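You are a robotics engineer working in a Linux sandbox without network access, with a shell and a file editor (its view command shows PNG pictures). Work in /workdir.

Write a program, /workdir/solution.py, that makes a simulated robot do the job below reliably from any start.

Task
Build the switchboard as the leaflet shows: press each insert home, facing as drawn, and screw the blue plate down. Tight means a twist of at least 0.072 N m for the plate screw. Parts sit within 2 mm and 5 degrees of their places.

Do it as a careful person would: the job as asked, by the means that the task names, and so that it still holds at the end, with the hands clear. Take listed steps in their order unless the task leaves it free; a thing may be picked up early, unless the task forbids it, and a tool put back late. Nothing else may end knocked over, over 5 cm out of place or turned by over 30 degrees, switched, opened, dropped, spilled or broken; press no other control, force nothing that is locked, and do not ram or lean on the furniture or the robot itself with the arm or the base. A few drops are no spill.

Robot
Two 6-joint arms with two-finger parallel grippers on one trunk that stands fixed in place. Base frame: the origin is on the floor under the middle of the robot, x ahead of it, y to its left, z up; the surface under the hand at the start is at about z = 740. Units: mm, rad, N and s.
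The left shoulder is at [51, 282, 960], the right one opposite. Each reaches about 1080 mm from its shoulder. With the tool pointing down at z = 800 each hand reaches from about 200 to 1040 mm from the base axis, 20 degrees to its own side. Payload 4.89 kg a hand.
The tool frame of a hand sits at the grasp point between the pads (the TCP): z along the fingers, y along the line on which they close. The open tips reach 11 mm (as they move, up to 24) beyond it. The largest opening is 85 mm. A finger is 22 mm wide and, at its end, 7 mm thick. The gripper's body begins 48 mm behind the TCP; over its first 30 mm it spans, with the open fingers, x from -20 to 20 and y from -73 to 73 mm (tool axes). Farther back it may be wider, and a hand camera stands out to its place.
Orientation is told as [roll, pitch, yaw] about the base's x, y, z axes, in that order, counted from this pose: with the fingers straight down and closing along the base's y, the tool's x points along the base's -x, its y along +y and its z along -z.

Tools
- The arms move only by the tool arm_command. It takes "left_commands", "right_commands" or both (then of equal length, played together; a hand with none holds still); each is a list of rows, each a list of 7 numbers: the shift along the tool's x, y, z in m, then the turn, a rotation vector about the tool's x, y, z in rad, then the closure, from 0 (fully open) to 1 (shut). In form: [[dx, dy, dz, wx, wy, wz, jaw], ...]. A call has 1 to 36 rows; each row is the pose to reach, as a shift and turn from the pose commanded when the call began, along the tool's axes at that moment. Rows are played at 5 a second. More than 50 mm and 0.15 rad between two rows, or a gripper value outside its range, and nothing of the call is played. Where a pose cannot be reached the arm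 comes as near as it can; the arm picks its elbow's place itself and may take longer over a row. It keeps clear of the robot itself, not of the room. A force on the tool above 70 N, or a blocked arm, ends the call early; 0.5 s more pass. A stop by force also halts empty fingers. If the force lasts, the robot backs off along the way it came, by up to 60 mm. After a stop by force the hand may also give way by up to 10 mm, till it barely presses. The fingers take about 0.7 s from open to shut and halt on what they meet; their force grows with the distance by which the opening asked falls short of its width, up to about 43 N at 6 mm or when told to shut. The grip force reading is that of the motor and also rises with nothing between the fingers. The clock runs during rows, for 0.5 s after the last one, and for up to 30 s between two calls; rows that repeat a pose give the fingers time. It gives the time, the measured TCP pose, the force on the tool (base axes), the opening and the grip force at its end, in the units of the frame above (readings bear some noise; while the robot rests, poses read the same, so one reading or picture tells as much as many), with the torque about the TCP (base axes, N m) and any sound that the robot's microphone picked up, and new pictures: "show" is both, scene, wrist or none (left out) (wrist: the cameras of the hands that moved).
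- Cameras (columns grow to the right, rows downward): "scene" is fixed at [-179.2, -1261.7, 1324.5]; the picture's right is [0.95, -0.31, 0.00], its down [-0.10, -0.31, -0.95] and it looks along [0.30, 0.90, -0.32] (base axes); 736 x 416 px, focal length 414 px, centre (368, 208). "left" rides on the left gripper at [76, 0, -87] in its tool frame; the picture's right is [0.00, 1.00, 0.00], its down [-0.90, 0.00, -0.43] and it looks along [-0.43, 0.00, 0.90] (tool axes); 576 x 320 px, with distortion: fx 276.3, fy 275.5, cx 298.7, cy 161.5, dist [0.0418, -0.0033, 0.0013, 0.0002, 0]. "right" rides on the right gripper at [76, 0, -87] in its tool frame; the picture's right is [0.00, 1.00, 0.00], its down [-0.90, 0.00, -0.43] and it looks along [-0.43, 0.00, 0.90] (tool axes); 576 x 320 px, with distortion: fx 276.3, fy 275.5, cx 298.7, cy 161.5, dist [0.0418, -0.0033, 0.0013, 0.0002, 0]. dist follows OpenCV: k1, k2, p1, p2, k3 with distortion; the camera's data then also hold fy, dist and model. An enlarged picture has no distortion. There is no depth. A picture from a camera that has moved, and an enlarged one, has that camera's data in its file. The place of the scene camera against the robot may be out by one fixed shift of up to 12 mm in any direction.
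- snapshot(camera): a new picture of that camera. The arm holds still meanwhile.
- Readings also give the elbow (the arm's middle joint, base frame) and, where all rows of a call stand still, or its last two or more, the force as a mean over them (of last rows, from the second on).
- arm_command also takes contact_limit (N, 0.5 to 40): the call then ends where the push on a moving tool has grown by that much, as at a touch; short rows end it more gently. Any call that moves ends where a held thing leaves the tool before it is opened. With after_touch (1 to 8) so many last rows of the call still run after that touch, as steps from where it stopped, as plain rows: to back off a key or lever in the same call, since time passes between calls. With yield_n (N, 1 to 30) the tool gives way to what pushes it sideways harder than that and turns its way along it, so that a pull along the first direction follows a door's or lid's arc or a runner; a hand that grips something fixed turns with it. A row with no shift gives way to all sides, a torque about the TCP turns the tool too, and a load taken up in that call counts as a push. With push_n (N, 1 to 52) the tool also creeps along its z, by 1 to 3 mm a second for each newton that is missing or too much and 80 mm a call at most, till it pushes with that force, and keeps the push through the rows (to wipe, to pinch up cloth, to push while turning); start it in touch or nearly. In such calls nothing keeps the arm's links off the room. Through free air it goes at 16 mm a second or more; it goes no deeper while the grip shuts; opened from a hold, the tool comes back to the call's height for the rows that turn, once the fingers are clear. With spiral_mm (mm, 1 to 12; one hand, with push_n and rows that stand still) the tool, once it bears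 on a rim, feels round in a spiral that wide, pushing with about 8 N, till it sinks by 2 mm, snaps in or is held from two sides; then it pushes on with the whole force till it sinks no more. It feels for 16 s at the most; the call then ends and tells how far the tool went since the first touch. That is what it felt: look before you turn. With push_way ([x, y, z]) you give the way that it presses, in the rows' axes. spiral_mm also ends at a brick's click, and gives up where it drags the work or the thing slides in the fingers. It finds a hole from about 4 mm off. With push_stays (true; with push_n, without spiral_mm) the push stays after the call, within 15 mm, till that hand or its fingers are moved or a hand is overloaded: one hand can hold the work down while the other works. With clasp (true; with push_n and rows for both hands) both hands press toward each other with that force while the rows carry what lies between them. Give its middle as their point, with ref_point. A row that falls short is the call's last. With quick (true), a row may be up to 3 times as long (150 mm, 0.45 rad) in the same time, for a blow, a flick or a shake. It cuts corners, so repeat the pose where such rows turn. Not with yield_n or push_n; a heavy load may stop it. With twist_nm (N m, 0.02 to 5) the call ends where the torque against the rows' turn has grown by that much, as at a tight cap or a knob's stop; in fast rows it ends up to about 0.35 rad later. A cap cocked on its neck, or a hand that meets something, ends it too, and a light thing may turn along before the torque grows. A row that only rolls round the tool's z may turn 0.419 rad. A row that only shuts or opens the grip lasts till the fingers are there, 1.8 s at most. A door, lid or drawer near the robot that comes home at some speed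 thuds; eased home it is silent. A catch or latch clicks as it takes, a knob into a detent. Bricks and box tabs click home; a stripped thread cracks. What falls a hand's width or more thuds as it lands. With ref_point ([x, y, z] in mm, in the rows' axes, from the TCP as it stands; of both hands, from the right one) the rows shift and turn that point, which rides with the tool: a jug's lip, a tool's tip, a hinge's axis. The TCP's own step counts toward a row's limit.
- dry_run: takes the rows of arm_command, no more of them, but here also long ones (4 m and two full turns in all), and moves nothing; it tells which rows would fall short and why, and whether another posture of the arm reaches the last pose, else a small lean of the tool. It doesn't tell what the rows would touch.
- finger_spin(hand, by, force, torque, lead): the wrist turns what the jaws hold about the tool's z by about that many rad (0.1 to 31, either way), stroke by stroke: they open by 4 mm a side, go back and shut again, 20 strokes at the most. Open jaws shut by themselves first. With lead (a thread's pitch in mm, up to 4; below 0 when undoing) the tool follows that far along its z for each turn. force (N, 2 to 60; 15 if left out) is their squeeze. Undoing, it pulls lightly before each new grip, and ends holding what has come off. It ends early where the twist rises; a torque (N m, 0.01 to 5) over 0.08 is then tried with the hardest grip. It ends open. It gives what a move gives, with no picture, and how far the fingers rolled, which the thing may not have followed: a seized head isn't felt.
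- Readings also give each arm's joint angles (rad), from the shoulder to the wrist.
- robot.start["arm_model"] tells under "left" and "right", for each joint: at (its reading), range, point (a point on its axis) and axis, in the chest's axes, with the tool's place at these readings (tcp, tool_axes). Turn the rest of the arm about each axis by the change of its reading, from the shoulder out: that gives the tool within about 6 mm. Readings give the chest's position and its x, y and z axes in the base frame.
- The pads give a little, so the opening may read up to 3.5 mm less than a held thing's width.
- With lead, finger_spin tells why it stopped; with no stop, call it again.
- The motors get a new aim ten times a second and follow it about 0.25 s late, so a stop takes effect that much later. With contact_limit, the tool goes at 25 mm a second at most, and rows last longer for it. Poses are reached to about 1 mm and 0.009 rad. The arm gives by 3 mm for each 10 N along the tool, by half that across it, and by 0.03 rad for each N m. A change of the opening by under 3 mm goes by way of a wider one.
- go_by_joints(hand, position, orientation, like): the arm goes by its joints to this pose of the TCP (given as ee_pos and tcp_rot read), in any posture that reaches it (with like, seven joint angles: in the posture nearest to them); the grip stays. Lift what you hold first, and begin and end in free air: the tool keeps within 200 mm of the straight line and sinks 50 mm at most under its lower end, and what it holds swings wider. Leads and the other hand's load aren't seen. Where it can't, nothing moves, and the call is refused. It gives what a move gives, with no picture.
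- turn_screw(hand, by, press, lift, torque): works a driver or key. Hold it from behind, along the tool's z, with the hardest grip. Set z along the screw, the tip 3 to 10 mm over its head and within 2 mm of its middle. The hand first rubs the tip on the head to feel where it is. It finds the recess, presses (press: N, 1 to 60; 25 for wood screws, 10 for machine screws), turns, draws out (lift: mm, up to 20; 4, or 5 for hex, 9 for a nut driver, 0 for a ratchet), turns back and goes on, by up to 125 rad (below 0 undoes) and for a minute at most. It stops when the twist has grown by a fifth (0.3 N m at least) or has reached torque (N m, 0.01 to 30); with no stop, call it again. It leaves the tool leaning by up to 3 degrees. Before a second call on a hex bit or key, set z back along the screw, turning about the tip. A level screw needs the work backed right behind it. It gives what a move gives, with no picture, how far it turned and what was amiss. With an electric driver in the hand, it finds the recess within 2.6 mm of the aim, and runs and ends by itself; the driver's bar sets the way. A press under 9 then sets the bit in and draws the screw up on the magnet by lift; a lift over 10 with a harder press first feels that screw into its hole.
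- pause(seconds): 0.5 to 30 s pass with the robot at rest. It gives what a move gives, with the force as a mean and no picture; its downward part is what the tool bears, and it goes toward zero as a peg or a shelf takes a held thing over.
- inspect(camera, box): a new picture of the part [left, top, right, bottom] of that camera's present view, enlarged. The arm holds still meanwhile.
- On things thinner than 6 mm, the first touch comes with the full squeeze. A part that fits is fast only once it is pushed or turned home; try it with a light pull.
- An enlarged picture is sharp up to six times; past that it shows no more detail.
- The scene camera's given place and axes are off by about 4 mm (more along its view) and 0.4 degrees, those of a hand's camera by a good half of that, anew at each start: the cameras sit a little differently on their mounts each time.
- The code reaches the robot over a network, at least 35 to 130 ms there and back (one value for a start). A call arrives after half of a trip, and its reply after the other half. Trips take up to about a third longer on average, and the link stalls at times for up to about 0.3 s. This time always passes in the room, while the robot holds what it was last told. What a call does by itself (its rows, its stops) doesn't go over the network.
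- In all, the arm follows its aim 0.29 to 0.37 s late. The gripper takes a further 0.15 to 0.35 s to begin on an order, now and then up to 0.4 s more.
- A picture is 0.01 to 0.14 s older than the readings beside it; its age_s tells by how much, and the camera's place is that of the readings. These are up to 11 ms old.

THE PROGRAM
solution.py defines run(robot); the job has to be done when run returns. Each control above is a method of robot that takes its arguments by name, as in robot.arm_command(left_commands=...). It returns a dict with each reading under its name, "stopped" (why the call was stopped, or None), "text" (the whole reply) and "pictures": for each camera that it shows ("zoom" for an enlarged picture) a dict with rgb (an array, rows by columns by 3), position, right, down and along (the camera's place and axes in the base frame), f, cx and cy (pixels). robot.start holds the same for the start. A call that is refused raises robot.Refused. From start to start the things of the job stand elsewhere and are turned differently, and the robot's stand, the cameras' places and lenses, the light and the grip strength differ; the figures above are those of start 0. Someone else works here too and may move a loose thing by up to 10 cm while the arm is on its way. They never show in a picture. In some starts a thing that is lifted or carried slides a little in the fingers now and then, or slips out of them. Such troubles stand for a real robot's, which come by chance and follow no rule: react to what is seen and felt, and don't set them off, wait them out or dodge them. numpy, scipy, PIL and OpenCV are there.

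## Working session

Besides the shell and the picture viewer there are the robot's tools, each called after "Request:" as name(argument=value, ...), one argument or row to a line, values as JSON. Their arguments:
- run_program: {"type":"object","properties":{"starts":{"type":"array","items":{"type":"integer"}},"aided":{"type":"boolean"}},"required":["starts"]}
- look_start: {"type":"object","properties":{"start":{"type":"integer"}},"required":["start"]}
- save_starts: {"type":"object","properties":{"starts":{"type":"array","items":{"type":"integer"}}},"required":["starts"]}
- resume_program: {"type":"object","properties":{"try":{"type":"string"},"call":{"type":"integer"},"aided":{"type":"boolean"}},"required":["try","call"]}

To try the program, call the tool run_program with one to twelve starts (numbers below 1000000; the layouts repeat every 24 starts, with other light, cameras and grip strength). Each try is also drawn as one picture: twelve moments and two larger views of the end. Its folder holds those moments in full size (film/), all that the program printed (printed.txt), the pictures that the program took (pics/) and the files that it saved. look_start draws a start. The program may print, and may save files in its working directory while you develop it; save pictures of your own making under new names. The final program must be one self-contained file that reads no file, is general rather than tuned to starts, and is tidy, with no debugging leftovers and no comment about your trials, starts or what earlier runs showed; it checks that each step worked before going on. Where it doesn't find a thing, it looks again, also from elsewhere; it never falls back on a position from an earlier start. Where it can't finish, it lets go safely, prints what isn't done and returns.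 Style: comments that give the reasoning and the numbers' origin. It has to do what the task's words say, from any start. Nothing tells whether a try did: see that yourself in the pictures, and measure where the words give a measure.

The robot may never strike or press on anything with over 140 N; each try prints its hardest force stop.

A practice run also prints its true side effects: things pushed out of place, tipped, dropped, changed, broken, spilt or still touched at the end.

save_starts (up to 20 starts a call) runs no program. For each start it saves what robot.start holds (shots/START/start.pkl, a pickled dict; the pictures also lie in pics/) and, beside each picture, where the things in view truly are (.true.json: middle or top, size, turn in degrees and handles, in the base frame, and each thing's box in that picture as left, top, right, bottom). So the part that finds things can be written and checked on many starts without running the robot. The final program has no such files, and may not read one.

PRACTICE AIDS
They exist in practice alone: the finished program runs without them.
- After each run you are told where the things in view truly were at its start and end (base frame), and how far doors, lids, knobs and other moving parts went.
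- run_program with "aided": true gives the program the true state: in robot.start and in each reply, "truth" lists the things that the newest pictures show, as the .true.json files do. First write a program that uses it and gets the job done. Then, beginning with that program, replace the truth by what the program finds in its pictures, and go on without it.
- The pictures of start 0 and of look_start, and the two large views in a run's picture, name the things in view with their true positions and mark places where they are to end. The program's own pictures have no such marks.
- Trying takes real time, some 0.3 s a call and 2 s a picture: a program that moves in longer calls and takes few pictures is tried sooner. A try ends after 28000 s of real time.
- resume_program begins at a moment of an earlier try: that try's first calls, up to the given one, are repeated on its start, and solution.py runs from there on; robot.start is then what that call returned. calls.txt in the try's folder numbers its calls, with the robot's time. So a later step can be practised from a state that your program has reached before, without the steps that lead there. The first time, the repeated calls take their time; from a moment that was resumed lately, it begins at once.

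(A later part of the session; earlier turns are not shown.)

```bash
cd /workdir && cat src/37_bench.py src/40_arm.py
```

```text
# ---------------------------------------------------------------------------- the bench's map

def disc(radius):
    return cv2.getStructuringElement(cv2.MORPH_ELLIPSE, (2 * round(radius) + 1,) * 2)


class Bench:
    """A map of the bench: where it is bare, and how high what else stands there may be."""

    CELL, LOW, HIGH = 2.0, np.array([100.0, -1000.0]), np.array([1500.0, 1000.0])
    SMALL, TALL = 28.0, 275.0                   # heights taken for small things, and for a leaflet

    def __init__(self):
        self.grid = grid_of(self.LOW, self.HIGH, self.CELL, TABLE)
        self.bare = np.zeros(self.grid.shape[:2], np.uint8)
        self.large = self.bare > 0              # where large things are, or no bench at all
        self.clutter = np.full(self.bare.shape, TABLE, np.float32)

    def cells(self, points):
        return np.rint((points[..., :2] - self.LOW) / self.CELL).astype(np.int32)

    def under(self, layer, points):
        cells = self.cells(points).clip(0, np.array(layer.shape[::-1]) - 1)
        return layer[cells[..., 1], cells[..., 0]]

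    def grown(self, layer, by):
        """The layer spread by that many mm; below 0 it shrinks."""
        return (cv2.dilate if by > 0 else cv2.erode)(layer, disc(abs(by) / self.CELL))

    def heights(self, scene):
        """The height of the known things in each cell."""
        pieces = []
        for shape, pose in scene:
            boxes = [*shape.blocks[:, :6], *([x - r, y - r, low, x + r, y + r, top]
                                             for x, y, r, low, top in shape.rods[:, :5])]
            pieces += [carry(pose, list(itertools.product(*np.reshape(box, (2, 3)).T)))
                       for box in boxes]
        layer = np.full(self.bare.shape, TABLE, np.float32)
        for piece in sorted(pieces, key=lambda piece: piece[:, 2].max()):
            cv2.fillConvexPoly(layer, cv2.convexHull(self.cells(piece)), piece[:, 2].max())
        return layer

    def learn(self, evidence, scene):
        """Takes as bare what most views show so; the known things are kept apart."""
        plain, seen = np.zeros((2, *self.bare.shape))
        for item in evidence:
            odd, free = item.read(cv2.dilate(item.odd, disc(1)), self.grid)
            plain += free & (odd < 0.4)
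            seen += free
        known = self.grown((self.heights(scene) > TABLE).astype(np.uint8), 12)
        taken, mixed = (plain <= seen / 2) * (1 - known), (plain < seen) * (1 - known)
        # White paper looks like the bench, but its print shifts from view to view.  So what is
        # odd in any view is joined over gaps of 50 mm; if 110 mm across, it is a large thing.
        joined = self.grown(self.grown(taken | mixed, 25), -25) * (1 - known)
        self.large = self.grown(self.grown(joined, -55), 80) * joined > 0
        self.bare = 1 - (taken | self.large)
        # A mat or the floor is odd in all views.  Other large things at the back are taken for
        # leaflets, which have a blank rim 25 mm wide and lean back at 70 degrees.
        flat = self.grown(self.grown((plain == 0) * (seen > 0) * (1 - known), -40), 70)
        upright = self.grown(self.grown(joined * (1 - flat), -50), 75) * joined * (1 - flat)
        upright = self.grown(self.grown(upright, 60), -35)
        columns = np.nonzero(known)[1]
        upright[:, :round(columns.mean())] = 0
        upright[:, columns.max() + round(150 / self.CELL):] = 1         # there may be a wall
        upright *= np.cumsum(known[:, ::-1], 1)[:, ::-1] == 0           # none before a part
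        rise = 2.75 * self.CELL * np.cumsum(np.maximum.accumulate(upright, 1), 1)
        self.clutter = TABLE + np.clip(rise, self.SMALL * (1 - self.bare), self.TALL)

    def free_spots(self, scene, room):
        """Places with at least that much bare bench all round, 40 mm apart, and their room."""
        free = self.bare * (np.maximum(self.heights(scene), self.clutter) <= TABLE)
        space = cv2.distanceTransform(free, cv2.DIST_L2, 5)[::20, ::20] * self.CELL
        return self.grid[::20, ::20][space > room], space[space > room]


# -------------------------------------------------------------------------------------- arms

class Trouble(Exception):
    """A step did not work out; the text says what was seen or felt."""


def heading(angle):
    return np.array([math.cos(angle), math.sin(angle)])


def leaning(lean):
    """The turn that makes the fingers point that way off straight down; its length is the angle."""
    return turn(lean[1], -lean[0], 0)


def tool_pose(point, yaw, lean=(0.0, 0.0)):
    return shift(*point) @ leaning(lean) @ turn(z=yaw) @ DOWN


def lean_of(pose):
    level = pose[:2, 2]
    return level * math.atan2(norm(level), -pose[2, 2]) / max(norm(level), 1e-9)


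@functools.lru_cache(None)
def hand_points(opening):
    """Points all over the hand, in the tool's frame; closer together toward the finger tips."""
    body = [[-20, -73, -78, 20, 73, -48], [-42, -45, -190, 42, 45, -78],
            [20, -45, -125, 102, 45, -72]]     # the task's figures; last, the camera
    points = []
    for box in [*finger_shape(opening).blocks[:, :6], *body]:
        low, high = np.reshape(box, (2, 3))
        step = np.interp(tip_depth(opening) - high[2], [0, 70], [4, 22])
        counts = np.ceil((high - low) / step).astype(int)
        shares = np.array(list(np.ndindex(*counts + 1))) / counts
        points.append(low + (high - low) * shares[(shares % 1 == 0).any(1)])
    return np.vstack(points)


class Arm:
    """One arm with its gripper and camera."""

    STRIDE, SWING = 45.0, 0.14                  # of a row; the robot takes 50 mm and 0.15 rad
    JOINT = 50 * np.array([[*heading(k * math.pi / 4), -0.7] for k in range(8)] + [[0, 0, -1.1]])

    def __init__(self, robot, side):
        self.robot, self.side = robot, side
        model = robot.start["arm_model"][side]
        point, axis = np.array(model["point"]), np.array(model["axis"])
        self.foot = point[0] + robot.start["chest position"]
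        # Lengths from the robot's own model: upper arm and forearm, the wrist's sideways
        # offset, its short link, and the way from its middle to the TCP.
        links = [point[3] - point[1], point[4] - point[3]]
        self.span = sum(norm(link - axis[1] * (link @ axis[1])) for link in links)
        self.offset = (point[6] - point[0]) @ axis[1]
        self.link = abs((point[6] - point[4]) @ axis[5])
        self.hand = abs((model["tcp"] - point[5]) @ axis[6])
        self.roll_limit = model["range"][6][1]
        sign = np.sign(self.foot[1])            # parked, it is out of the other arm's way
        self.parked = tool_pose([400, 700 * sign, TABLE + 340], 0.6 * sign)

        self.bias = np.zeros(3)                 # added to its readings, see calibrate
        self.fix = np.eye(4)                    # from the camera's stated place to its true one
        self.asked = 85.0                       # the opening asked of the fingers
        self.load = self.held = None            # the thing held, and its pose in the tool's frame
        self.width = 0.0                        # its width between the pads
        self.read(robot.start)
        picture = robot.start["pictures"][side]
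        self.lens = picture["f"], np.array([picture["cx"], picture["cy"]])
        self.frame = np.array(picture["rgb"].shape[1::-1])
        self.mount = inverse(self.pose) @ camera_pose(picture)

    def read(self, reply):
        self.pose = shift(*self.bias + reply[self.side + "_ee_pos"])
        self.pose[:3, :3] = (Rotation.from_euler("xyz", reply[self.side + "_tcp_rot"]).as_matrix()
                             @ DOWN[:3, :3])
        self.opening = reply[self.side + "_gripper_width"]
        self.force = np.array(reply[self.side + "_ft_force"])
        self.stopped, self.text = reply["stopped"] or "", reply["text"]

    # ---- reach

    def bearing(self, point):
        return math.atan2(point[1] - self.foot[1], point[0] - self.foot[0])

    def posture(self, pose):
        """For a pose of the tool: the length that the arm has to spare, its bearing, the roll of
        its wrist, and the places of the wrist's three joints."""
        wrist = carry(pose, [0, 0, -self.hand])
        sideways = self.offset / max(norm((wrist - self.foot)[:2]), abs(self.offset))
        bearing = self.bearing(wrist) - math.asin(sideways)
        (x, y, z), (c, s) = pose[:3, 2], heading(bearing)
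        link = np.array([-z * c, -z * s, x * c + y * s])
        link /= max(norm(link), 1e-9)
        bend = wrist - self.link * link
        end = bend - self.offset * np.array([-s, c, 0])
        roll = math.atan2(-link @ pose[:3, 1], -link @ pose[:3, 0])
        return self.span - norm(end - self.foot), bearing, roll, np.array([wrist, bend, end])

    def reaches(self, pose, spare=6.0):
        """With under 6 mm to spare the elbow is within 0.25 rad of straight."""
        left, _, roll, _ = self.posture(pose)
        return left > spare and abs(roll) < self.roll_limit - 0.06

    def drawn_in(self, pose):
        """The pose, moved toward the arm's foot as far as it is beyond reach."""
        for _ in range(6):
            left, bearing, _, _ = self.posture(pose)
            pose = shift(*min(left - 2, 0) * heading(bearing)) @ pose
        return pose

    def body(self, pose, opening):
        """Points on the hand and under the wrist's joints."""
        joints = self.posture(pose)[3][:, None] + self.JOINT
        return np.vstack([carry(pose, hand_points(round(opening))), *joints])

    def angles(self, pose):
        """Yaw and lean of a pose; the yaw is counted the way that the wrist can go."""
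        lean = lean_of(pose)
        yaw = yaw_of(leaning(-lean) @ pose)
        _, bearing, roll, _ = self.posture(pose)
        return bearing + roll + wrap(yaw - bearing - roll), lean

    # ---- moves

    def play(self, poses, openings=None, **options):
        """Plays poses as rows.  They count from where the tool is, so misses do not add up."""
        back, rows = inverse(self.pose), []
        for pose, self.asked in zip(poses, openings or [self.asked] * len(poses)):
            step = back @ pose
            rows.append([*map(float, step[:3, 3] / 1000), *map(float, rotation_of(step)),
                         float(np.clip(1 - self.asked / 85, 0, 1))])
        try:
            self.read(self.robot.arm_command(**{self.side + "_commands": rows}, **options))
        except self.robot.Refused as refusal:
            raise Trouble(f"a move was refused ({refusal})") from refusal
        if self.load:
            self.load.pose = self.pose @ self.held
            if "left the tool" in self.stopped or self.opening < self.width / 2:
                self.load = None
                raise Trouble("it left the fingers")

    def path(self, start, goal, stride=STRIDE):
        (yaw0, lean0), (yaw1, lean1) = self.angles(start), self.angles(goal)
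        count = max(1, math.ceil(max(gap(start, goal)[0] / stride,
                                     (abs(yaw1 - yaw0) + norm(lean1 - lean0)) / self.SWING)))
        return [tool_pose(start[:3, 3] + k * (goal - start)[:3, 3], yaw0 + k * (yaw1 - yaw0),
                          lean0 + k * (lean1 - lean0)) for k in np.arange(1, count + 1) / count]

    def move(self, *goals, stride=STRIDE, rest=1, **options):
        """Goes through the goals in straight lines, then rests for some rows."""
        poses = [pose for a, b in zip((self.pose, *goals), goals)
                 for pose in self.path(a, b, stride)] + [goals[-1]] * rest
        while poses:
            poses[:1] = self.path(self.pose, poses[0], self.STRIDE + 4)
            # A call turns by less than half a turn, where a rotation vector would flip over.
            count = 1
            while count < min(36, len(poses)) and gap(self.pose, poses[count])[1] < 2.6:
                count += 1
            self.play(poses[:count], **options)
            if self.stopped or gap(self.pose, poses[count - 1])[0] > 15:
                raise Trouble(f"the {self.side} arm stopped short ({self.stopped})")
            del poses[:count]

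    def creep(self, goal):
        """A slow move near things, which ends at a touch."""
        self.move(goal, stride=5.0, contact_limit=8.0)

    def rise(self, height):
        self.move(self.drawn_in(shift(z=height) @ self.pose), stride=15.0)

    def servo(self, goal, within, swing, tries=6):
        """A move misses by up to 1 mm.  Short ones take that out; they overshoot, hence 0.7."""
        for _ in range(tries):
            way, spin = (goal - self.pose)[:3, 3], rotation_of(goal @ inverse(self.pose))
            if norm(way[:2]) < within and abs(way[2]) < 0.7 and abs(spin[2]) < swing:
                break
            change = np.append(0.7 * way, np.clip(spin * [0.3, 0.3, 0.7], -0.08, 0.08))
            self.play([nudged(self.pose, change, np.eye(3), self.pose[:3, 3])] * 2)

    def push(self, force, rows, **options):
        """Creeps straight down till it bears with that force, for so many rows."""
        self.play([self.pose] * rows, push_n=force, push_way=list(map(float, -self.pose[2, :3])),
                  **options)

    def grip(self, opening):
        self.play([self.pose] * 3, [opening] * 3)

    def release(self, play):
        """Takes the push off (the arm gives 0.3 mm a newton), then opens by play."""
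        self.move(shift(z=0.3 * np.clip(self.force[2] - 1, 0, 25)) @ self.pose)
        self.load = None
        self.grip(self.width + play)

    # ---- camera

    def aim(self, point, bearing, slant, distance):
        """The tool's pose that has the camera see point from that distance, along a line with
        that bearing and slant from straight down.  The point is 0.1 rad off the picture's
        middle, away from the fingers."""
        own_slant = math.acos(self.mount[2, 2])
        line = np.append(math.sin(slant) * heading(bearing), -math.cos(slant))
        pose = tool_pose(point - distance * line, bearing,
                         (slant + 0.1 - own_slant) * heading(bearing))
        return pose @ shift(*-self.mount[:3, 3])

    def look(self, points=None, margin=6.0):
        """An enlarged picture that holds the points, or the whole view; it has no distortion."""
        box = [0, 0, *self.frame]
        if points is not None:
            local = carry(inverse(self.pose @ self.mount @ self.fix), points)
            pixels = self.lens[1] + self.lens[0] * local[:, :2] / np.maximum(local[:, 2:], 20)
            edge = margin * self.lens[0] / max(local[:, 2].mean(), 20)
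            low = np.clip(pixels.min(0) - edge, 0, self.frame - 20)
            high = np.clip(pixels.max(0) + edge, low + 20, self.frame)
            box = [*low, *high]
        reply = self.robot.inspect(camera=self.side, box=[int(value) for value in box])
        in_hand = [(finger_shape(self.opening), np.eye(4))]
        if self.load and points is None:
            in_hand.append((self.load.shape, self.held))
        return self.place(View(reply["pictures"]["zoom"], in_hand))

    def place(self, view):
        stated = shift(*self.bias) @ view.stated
        return view.place(stated @ self.fix, stated @ inverse(self.mount))

    def calibrate(self, views, pose):
        """Finds the camera's true place on the hand from views of the base from all round.

        Gives the base's pose as this arm measures it.
        """
        # The task gives the mount's error as about 2.5 mm and 0.004 rad, more along the view.
        freedom = np.array([20, 20, 3, 0, 0, 0.2, 4, 4, 8, 0.005, 0.005, 0.005, 0.3])
        change = np.zeros(len(freedom))
        guesses = [sweep([view], BASE, pose, 12, 0.05) for view in views]

        def unpack(change):
            change = change * freedom
            self.fix = shift(*change[6:9]) @ turn(*change[9:12])
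            for view in views:
                self.place(view)
            return nudged(pose, change, np.eye(3), pose[:3, 3])

        def misses(change):
            moved, blur = unpack(change), change[12] * freedom[12]
            return np.concatenate([edge.weight * (edge.misses(moved) - blur) for edge in edges]
                                  + [0.5 * change])

        for reach in 4.0, 2.0, 1.0:
            edges = [Edges(view, BASE, guess, reach).match() for view, guess in zip(views, guesses)]
            change = least_squares(misses, change, loss="soft_l1", f_scale=0.3, max_nfev=25).x
            guesses = [unpack(change)] * len(views)
        return guesses[0]

    def agree(self, measured, agreed):
        """Shifts the readings, so that both arms tell the same place for one point."""
        self.bias = self.bias + agreed - measured
        self.pose = shift(*agreed - measured) @ self.pose
```

```bash
cd /workdir && cat src/42_place.py src/45_plan.py
```

```text
# ------------------------------------------------------------------- looking and getting about

class Thing:
    """A loose thing.  While its place is not known, pose tells where to look first."""

    def __init__(self, shape, pose, known=True):
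        self.shape, self.pose, self.known = shape, pose, known


class Workplace:
    """What is known of the bench, and how the arms get about and look there."""

    SURE, LIKELY, FAINT = 0.65, 0.45, 0.3       # grades; wrong shapes seldom get over 0.4
    HEADROOM = 10.0                             # kept between a travelling hand and all else

    def __init__(self, robot):
        self.arms = Arm(robot, "right"), Arm(robot, "left")
        self.busy = self.arms[0]                # one arm works at a time, the other is parked
        self.bench = Bench()
        self.chance = np.random.default_rng(0)
        self.base = None
        self.fitted = []                        # shapes with their seats in the base's frame
        self.loose = []

    def board(self):
        if self.base is None:
            return []
        return [(BASE, self.base)] + [(shape, self.base @ seat) for shape, seat in self.fitted]

    def scene(self, without=None):
        return self.board() + [(thing.shape, thing.pose) for thing in self.loose
                               if thing.known and thing is not without]

    # ---- getting about

    def skyline(self):
        """The height to keep over, 12 mm wide of things; a stray insert may stand anywhere."""
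        heights = np.maximum(self.bench.heights(self.scene()), self.bench.clutter)
        return self.bench.grown(np.maximum(heights, TABLE + REGULATOR.size[2]), 12) + self.HEADROOM

    def sunk(self, points, layer):
        """How far the points lie under a layer of heights, at the most."""
        return float((self.bench.under(layer, points) - points[:, 2]).max())

    def route(self, arm, goal):
        """Goes up, over what is in the way, and down.  Under the skyline it feels its way."""
        skyline, goal = self.skyline(), arm.drawn_in(goal)
        poses, lifts = [arm.pose, *arm.path(arm.pose, goal, 30.0)], []
        for pose in poses:
            points = arm.body(pose, max(arm.opening, arm.asked))
            if arm.load:
                points = np.vstack([points, carry(pose @ arm.held, arm.load.shape.points)])
            lifts.append(max(0.0, self.sunk(points, skyline)))
        levels = np.array([pose[2, 3] for pose in poses]) + lifts
        levels = np.minimum(np.maximum.accumulate(levels),
                            np.maximum.accumulate(levels[::-1])[::-1])
        poses = [arm.drawn_in(shift(z=level - pose[2, 3]) @ pose)
                 for pose, level in zip(poses, levels)]
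        # The arm lags and would cut the first corner, so it waits there for two rows.
        arm.move(*poses[:1] * (2 if lifts[0] else 0), *poses, stride=40.0, rest=2)
        if lifts[-1] > self.HEADROOM / 2:
            arm.creep(goal)
        elif lifts[-1]:
            arm.move(goal)

    def park(self, arm):
        if gap(arm.pose, arm.parked)[0] > 30:
            self.route(arm, arm.parked)

    def travel(self, arm, goal):
        self.park(self.arms[arm is self.arms[0]])
        self.busy = arm
        self.route(arm, goal)

    def nearest(self, point):
        """The arm to look at a point with: the one at work, unless it is a long way for it."""
        return min(self.arms, key=lambda arm: max(norm((point - arm.foot)[:2]), 900)
                   - 40 * (arm is self.busy))

    # ---- looking

    def views_of(self, arm, point, sights, box=None):
        """Pictures of a point.  A sight is the turn from the arm's bearing, slant and distance.

        A sight that is out of reach or too near to something is swung toward the arm.
        """
        skyline, views, outward = self.skyline(), [], arm.bearing(point)
        if not arm.load:
            arm.asked = 85.0                    # wide open, the fingers leave the middle free
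        for angle, slant, distance in sights:
            for swing in np.arange(0, 1, 0.08):
                pose = (shift(*point) @ leaning(swing * heading(outward)) @ shift(*-point)
                        @ arm.aim(point, outward + angle, slant, distance))
                if arm.reaches(pose, 10) and self.sunk(arm.body(pose, 85), skyline) <= 0:
                    self.travel(arm, pose)
                    views.append(arm.look(box, 20))
                    break
        return views

    def overview(self, arm, x, y, distance):
        point = np.array([x, y, TABLE])
        return self.views_of(arm, point, [(-arm.bearing(point), 0.2, distance)])

    def top(self):
        """The part that shows best where the board is, and its seat."""
        return next((part for part in self.fitted if part[0] is PLATE), (BASE, np.eye(4)))

    def track_board(self, views, reach=6.0):
        """Each push shifts the board a little, so its pose is taken anew.  Tells if it shows."""
        shape, seat = self.top()
        others = [part for part in self.scene() if part[0] is not shape]
        pose = sweep(views, shape, self.base @ seat, reach, reach / 80, others)
        pose, grade = fit(views, shape, pose, (30, 30, 0.7, 0, 0, 1), others=others)
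        if grade > self.LIKELY:
            self.base = pose @ inverse(seat)
        return grade > self.LIKELY

    def find_board(self, arm):
        """Looks for the board from high up, from one place after the other."""
        shape, seat = self.top()
        on_it = [(part, inverse(seat) @ place) for part, place in self.fitted if part is not shape]
        for y, x in itertools.product((-100, -400, 200, -650, 450), (760, 1000, 520)):
            for view in self.overview(arm, x, y, 450):
                places = scan([Evidence(view, [])], shape, shift(z=TABLE) @ seat,
                              np.array([x - 250, y - 350]), np.array([x + 300, y + 350]), 8)
                found = [recognise([view], shape, pose,
                                   [(part, pose @ place) for part, place in on_it], 12)
                         for pose, _ in places]
                pose, grade = max(found, key=lambda result: result[1], default=(None, 0))
                if grade > self.SURE:
                    self.base = pose @ inverse(seat)
                    return
        raise Trouble("the wooden base was not found")

    def measure(self, thing):
        """Looks at a thing from close by; from all round unless it stands upright."""
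        shape, pose = thing.shape, thing.pose
        upright = is_level(shape, pose) and tilt_of(pose) < 0.1
        sights = [(angle, 0.35 if upright else 0.5, max(190, 1.1 * shape.size.max()))
                  for angle in ((-0.8, 0.8) if upright else (-2.3, -0.8, 0.8, 2.3))]
        point = middle(shape, pose)
        views = self.views_of(self.nearest(point), point, sights, corners(shape, pose))
        if not views:
            return 0.0
        thing.pose, grade = recognise(views, shape, pose, self.scene(thing), 7)
        return grade * self.is_vacant(thing)

    def is_vacant(self, thing):
        """Whether no other known thing is where this one is thought to be."""
        centre = middle(thing.shape, thing.pose)
        for shape, pose in self.scene(thing):
            size = np.minimum(shape.size, [999, 999, {BASE: FLOOR, PLATE: SHEET}.get(shape, 999)])
            if (abs(carry(inverse(pose), centre) - size * UP / 2) < size / 2 + 2).all():
                return False
        return True

    def guesses(self, views, shape, point):
        """Poses near a point where the views may show a shape, lying anyhow; the best first."""
        scene, low, high = self.scene(), point[:2] - 150, point[:2] + 150
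        evidence = [Evidence(view, scene) for view in views]
        poses = [pose for way in resting(shape)
                 for pose, _ in scan(evidence, shape, shift(z=TABLE) @ way, low, high, 2,
                                     lambda spots: ~self.bench.under(self.bench.large, spots))]
        # It may also lean on other things or lie on the board, where something odd shows.
        spots = grid_of(low, high, 3.0, TABLE)
        spots[..., 2] = self.bench.under(self.bench.grown(self.bench.heights(scene), 4), spots)
        odd, free = np.array([item.read(item.odd, spots + UP * shape.size.min() / 2)
                              for item in evidence]).transpose(1, 0, 2, 3)
        spots = spots[((odd * free).sum(0) > 0.5 * free.sum(0) + 0.1)
                      & (self.bench.under(self.bench.bare, spots) > 0)]
        if len(spots):
            poses += breed(evidence, shape, spots, self.chance)
        found = [recognise(views, shape, pose, scene, 4) for pose in poses]
        found = [(pose, grade) for pose, grade in found
                 if grade > self.FAINT and self.is_vacant(Thing(shape, pose))]
        if not found:
            return []
        gain = gains(evidence, shape, np.array([pose for pose, _ in found]))
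        # Edges and colours count alike; a level pose is likelier than a tilted one.
        worth = [grade + 0.7 * share + 0.1 * is_level(shape, pose)
                 for (pose, grade), share in zip(found, gain / abs(gain).max())]
        return [found[k][0] for k in np.argsort(worth)[::-1] if gain[k] > 0]

    def seek(self, thing):
        """Looks for a thing where it was last, then farther and farther round."""
        shape, last = thing.shape, middle(thing.shape, thing.pose) * [1, 1, 0] + TABLE * UP
        points = grid_of(last[:2] - 880, last[:2] + 880, 220, TABLE).reshape(-1, 3)
        near_bare = self.bench.grown(self.bench.bare * (self.bench.clutter <= TABLE), 80)
        points = [point for point in points if self.bench.under(near_bare, point)]
        for point in [last] + sorted(points, key=lambda point: norm(point - last))[:20]:
            first = self.chance.uniform(-0.5, 0.5)
            views = self.views_of(self.nearest(point), point + 15 * UP,
                                  [(first + angle, 0.35, 290) for angle in (-1.9, 0, 1.9)])
            if not views:
                continue
            self.track_board(views)
            best, tried = (self.LIKELY, None), []
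            for pose in self.guesses(views, shape, point):
                if len(tried) < 3 and best[0] < self.SURE and all(
                        gap(pose, other)[0] > 4 for other in tried):
                    tried.append(pose)
                    guess = Thing(shape, pose)
                    best = max(best, (self.measure(guess), guess.pose), key=lambda pair: pair[0])
            if best[1] is not None:
                thing.pose, thing.known = best[1], True
                return
        raise Trouble("it was not found on the bench")

    # ---- the first look round

    def calibrate(self, arm):
        """Five views of the base tell where the camera sits, and where this arm has the base."""
        sights = (0, 0.1, 240), (0, 0.55, 200), (1.5, 0.3, 270), (2.6, 0.15, 230), (-1.5, 0.3, 270)
        for _ in range(3):
            views = self.views_of(arm, carry(self.base, [0, 0, RIM]), sights,
                                  corners(BASE, self.base))
            if len(views) > 2:
                pose, grade = recognise(views, BASE, arm.calibrate(views, self.base), [], 1)
                if grade > self.SURE:
                    if arm is self.arms[0]:
                        self.base = on_table(*pose[:2, 3], yaw_of(pose))
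                    arm.agree(pose[:3, 3], self.base[:3, 3])
                    return
            arm.fix = np.eye(4)
            self.find_board(arm)
        raise Trouble(f"the {arm.side} camera got no good views of the base")

    def survey(self):
        """Finds the board, maps the bench round it, and finds the loose things."""
        self.find_board(self.arms[0])
        views = []
        # A view from 400 mm holds 300 by 500 mm sharply enough; eight of them overlap well.
        for arm, rows in zip(self.arms, ((-20, -270), (230, 480))):
            self.calibrate(arm)
            for x, y in (-110, rows[0]), (170, rows[0]), (170, rows[1]), (-110, rows[1]):
                views += self.overview(arm, *self.base[:2, 3] + (x, y), 400)
        wanted = collections.Counter([PLATE] + [shape for shape, _ in INSERTS] + [SCREW] * 4)
        low, high = self.base[:2, 3] - (300, 480), self.base[:2, 3] + (400, 620)
        for kinds in [shape for shape in wanted if shape is not SCREW], [SCREW]:
            evidence = [Evidence(view, self.scene()) for view in views]
            allowed = ~self.bench.large
            guesses = []
            for shape in kinds:
                for pose, likeness in scan(evidence, shape, shift(z=TABLE), low, high,
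                                           2 * wanted[shape] + 2,
                                           lambda spots: self.bench.under(allowed, spots)):
                    pose, grade = recognise(views, shape, pose, self.scene(), 4)
                    guesses.append((grade + likeness, grade, Thing(shape, pose)))
            guesses.sort(key=lambda guess: -guess[0])
            # What is plain from afar is taken at once.  The rest, and the screws, which are a
            # few pixels wide from there, get a close look once the map tells the way.
            for close in False, True:
                for _, grade, thing in guesses:
                    if wanted[thing.shape] and self.is_vacant(thing) and thing not in self.loose:
                        if (self.measure(thing) > self.LIKELY if close and grade > self.FAINT
                                else grade > self.SURE and thing.shape is not SCREW):
                            self.loose.append(thing)
                            wanted[thing.shape] -= 1
                self.learn(views)
        self.loose += [Thing(shape, self.base, False) for shape in wanted.elements()]

    def learn(self, views):
        scene = self.scene()
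        self.bench.learn([Evidence(view, scene) for view in views], scene)


# ------------------------------------------------------------------------------------- grasps

Grasp = collections.namedtuple("Grasp", "tool width toll")     # tool: in the thing's own frame
Plan = collections.namedtuple("Plan", "cost arm thing pose grasp seat spot")

PAD = 11.0                                      # half a finger's width
PLAY = 8.0                                      # the fingers come in this much wider than a thing
# Width between the pads and height of the finger tips on a thing that is put in place.  The
# tips then stay 2.5 mm over the base's rim, the fuse base and the plate; on a screw they reach
# 2.5 mm under its head, from where it cannot be squeezed out.
GRIPS = collections.defaultdict(lambda: (WIDE, RIM - FLOOR + 2.5), {
    BRIDGE: (31.8, CAP - FUSE_FLOOR + 3.5), PLATE: (RIB, SHEET + 2.5), SCREW: (9.0, SHANK - 2.5)})


def grasp_at(frame, lean, side, width, depth=0.0, aside=0.0, toll=0.0):
    """A grasp that closes along the frame's y and leans about it, the tips depth past its origin."""
    return Grasp(frame @ turn(y=lean) @ shift(x=aside) @ turn(z=side) @ DOWN
                 @ shift(z=depth - tip_depth(width)), width, toll)


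@functools.lru_cache(None)
def final_grasps(shape):
    """Grasps that fit in the board.  Leaning gives 4 mm more reach for each degree."""
    width, low = GRIPS[shape]
    grasps = []
    for lean, side in itertools.product(np.arange(-3, 4) / 10, (0, math.pi)):
        # A screw's flat head is taken near the lower corner of a leaning pad.
        aside = np.clip(-40 * lean, -8, 8) if shape is SCREW else 0.0
        frame = shift(x=aside, z=low + PAD * abs(math.sin(lean)))
        grasps.append(grasp_at(frame, lean, side, width))
    return grasps


@functools.lru_cache(None)
def other_grasps(shape):
    """Grasps from any side, to fetch a thing nearer or to stand it up."""
    if shape is PLATE:
        return []
    if shape is SCREW:                          # a lying head, by the pad's corner at the bench
        return [grasp_at(shift(z=SHANK + 1.75), lean, side, 9.0, 2.5, math.copysign(9.5, lean))
                for lean in (-0.6, -0.45, 0.45, 0.6) for side in (0, math.pi)]
    grasps = []
    for across, lean in itertools.product((np.eye(4), turn(z=math.pi / 2), turn(x=math.pi / 2)),
                                          np.arange(36) * math.pi / 18):
        length, width, height = shape.size @ abs(across[:3, :3])
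        skin = 0.5 / max(abs(math.sin(lean)) / length, abs(math.cos(lean)) / height)
        grasps += [grasp_at(shift(z=shape.size[2] / 2) @ across, lean, side, width, depth,
                            toll=0.03 * (5 - depth))
                   for side in (0, math.pi) for depth in (5, 0, 7 - skin)]
    return grasps


def guises(shape, pose):
    """The poses that cannot be told from this one."""
    count = 24 if shape is SCREW else shape.facings
    return [pose @ turn(z=2 * math.pi * k / count) for k in range(count)]


def facings(shape, seat, grasp, slack):
    """The ways in which a thing that is held so may sit in its seat."""
    if shape is not SCREW:
        return guises(shape, seat)
    # The nearest insert's corner is 13.7 and 9.7 mm from a hole.  Upright fingers clear it when
    # they close across that line; leaning ones when they point outward.
    outward = math.atan2(math.copysign(9.7, seat[1, 3]), math.copysign(13.7, seat[0, 3]))
    seats = []
    for pose in guises(shape, shift(*seat[:3, 3]) @ turn(z=outward)):
        tool = pose @ grasp.tool
        lean = lean_of(tool)
        if (lean @ heading(outward) > 0 if norm(lean) > 0.01
                else abs(tool[:2, 1] @ heading(outward)) < slack):
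            seats.append(pose)
    return seats


class Planner(Workplace):
    """Chooses arm and grasp.  Costs are such that setting a thing down on the way counts 2."""

    RELAY = 2.0
    UPRIGHTING = 7.0                            # a relay with the hand leaning far, both ways

    def hazards(self, thing=None):
        """Layers of heights, with the cost of each mm that the hand would sink into them."""
        layers = [(0.1, self.bench.clutter)]    # only guessed
        if thing:
            heights = self.bench.heights(self.scene(thing))
            layers += [(3.0, heights), (0.03, self.bench.grown(heights, 4))]
        return layers

    def strain(self, arm, tool, grasp, hazards):
        """The cost of having the hand at a pose."""
        lean = norm(lean_of(tool))
        if lean > 1.0 or abs(tool[2, 1]) > 0.6 or not arm.reaches(tool):
            return math.inf
        spare, _, roll, _ = arm.posture(shift(z=50) @ tool)
        points = arm.body(tool, grasp.width + PLAY)
        return (2 * lean + 3 * abs(tool[2, 1]) + 0.1 * abs(roll) + 0.2 * max(0, 4 - spare)
                + sum(rate * max(0, self.sunk(points, layer)) for rate, layer in hazards))

    def endings(self, shape, seats, swings=(0.0,), slack=0.3):
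        """For each arm and final grasp, the cheapest seat; the hand must be able to swing there."""
        hazards, plans = self.hazards(), []
        for arm, grasp in itertools.product(self.arms, final_grasps(shape)):
            options = [Plan(max(self.strain(arm, self.base @ pose @ turn(z=swing) @ grasp.tool,
                                            grasp, hazards) for swing in swings),
                            arm, None, None, grasp, pose, None)
                       for seat in seats for pose in facings(shape, seat, grasp, slack)]
            plans.append(min(options, key=lambda plan: plan.cost))
        plans.sort(key=lambda plan: plan.cost + 0.15 * (plan.arm is not self.busy))
        if plans[0].cost == math.inf:
            raise Trouble("no arm reaches its place")
        return plans

    def spots_for(self, thing, finisher):
        """Free places for a thing with their costs: near, roomy and in the finisher's reach."""
        spots, room = self.bench.free_spots(self.scene(thing), norm(thing.shape.size[:2]) / 2 + 10)

        def distance(point):
            return np.linalg.norm((spots - point)[:, :2], axis=1)

        costs = (0.001 * (distance(thing.pose[:3, 3]) + distance(self.base[:3, 3]))
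                 + 0.02 * np.maximum(distance(finisher.foot) - 870, 0)
                 + 0.02 * np.maximum(norm(thing.shape.size[:2]) / 2 + 45 - room, 0))
        return [(costs[k], spots[k]) for k in np.argsort(costs)]

    def resting_place(self, arm, shape, grasp, spots, hazards):
        """The cheapest pose in which the hand can leave a thing on the bench, and its cost."""
        ways = [(self.UPRIGHTING * round(1 - way[2, 2]), way @ turn(z=half))
                for way in resting(shape) for half in (0, math.pi)[:1 + (abs(way[2, 2]) < 0.5)]]
        spots = [(cost, spot) for cost, spot in spots if norm((spot - arm.foot)[:2]) < 940][:8]
        best = math.inf, None
        for toll, way in ways:
            tool = way @ grasp.tool
            for (cost, spot), yaw in itertools.product(spots, np.arange(12) * math.pi / 6):
                if cost + toll + 2 * norm(lean_of(tool)) < best[0] and tool[2, 2] < -0.5:
                    place = shift(*spot) @ turn(z=yaw)
                    total = cost + toll + self.strain(arm, place @ tool, grasp, hazards)
                    best = min(best, (total, place @ way), key=lambda pair: pair[0])
        return best

    def plan(self, shape, seats, whim):
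        """The cheapest next move for a thing of that shape: to a seat, or to a better place.

        whim varies the costs, so that a move that has failed is not simply repeated.
        """
        endings = self.endings(shape, seats)
        best = Plan(math.inf, *[None] * 6)
        things = {thing: self.hazards(thing) for thing in self.loose if thing.shape is shape}

        def picks(thing, arm, grasp):
            toll = grasp.toll + 0.3 * (arm is not self.busy) + whim * self.chance.random()
            return min((Plan(toll + self.strain(arm, pose @ grasp.tool, grasp, things[thing]),
                             arm, thing, pose, grasp, None, None)
                        for pose in guises(shape, thing.pose)), key=lambda plan: plan.cost)

        for thing, ending in itertools.product(things, endings):
            if ending.cost < best.cost:
                plan = picks(thing, ending.arm, ending.grasp)
                if plan.cost + ending.cost < best.cost:
                    best = plan._replace(cost=plan.cost + ending.cost, seat=ending.seat)
        rest = self.RELAY + endings[0].cost
        for thing in things if rest < best.cost else []:
            spots = self.spots_for(thing, endings[0].arm)
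            for plan in sorted((picks(thing, arm, grasp) for arm in self.arms
                                for grasp in final_grasps(shape) + other_grasps(shape)),
                               key=lambda plan: plan.cost):
                if plan.cost + rest < best.cost:
                    cost, spot = self.resting_place(plan.arm, shape, plan.grasp, spots,
                                                    things[thing])
                    if plan.cost + rest + cost < best.cost:
                        best = plan._replace(cost=plan.cost + rest + cost, spot=spot)
        if best.arm is None:
            raise Trouble("no arm can get at it")
        return best
```

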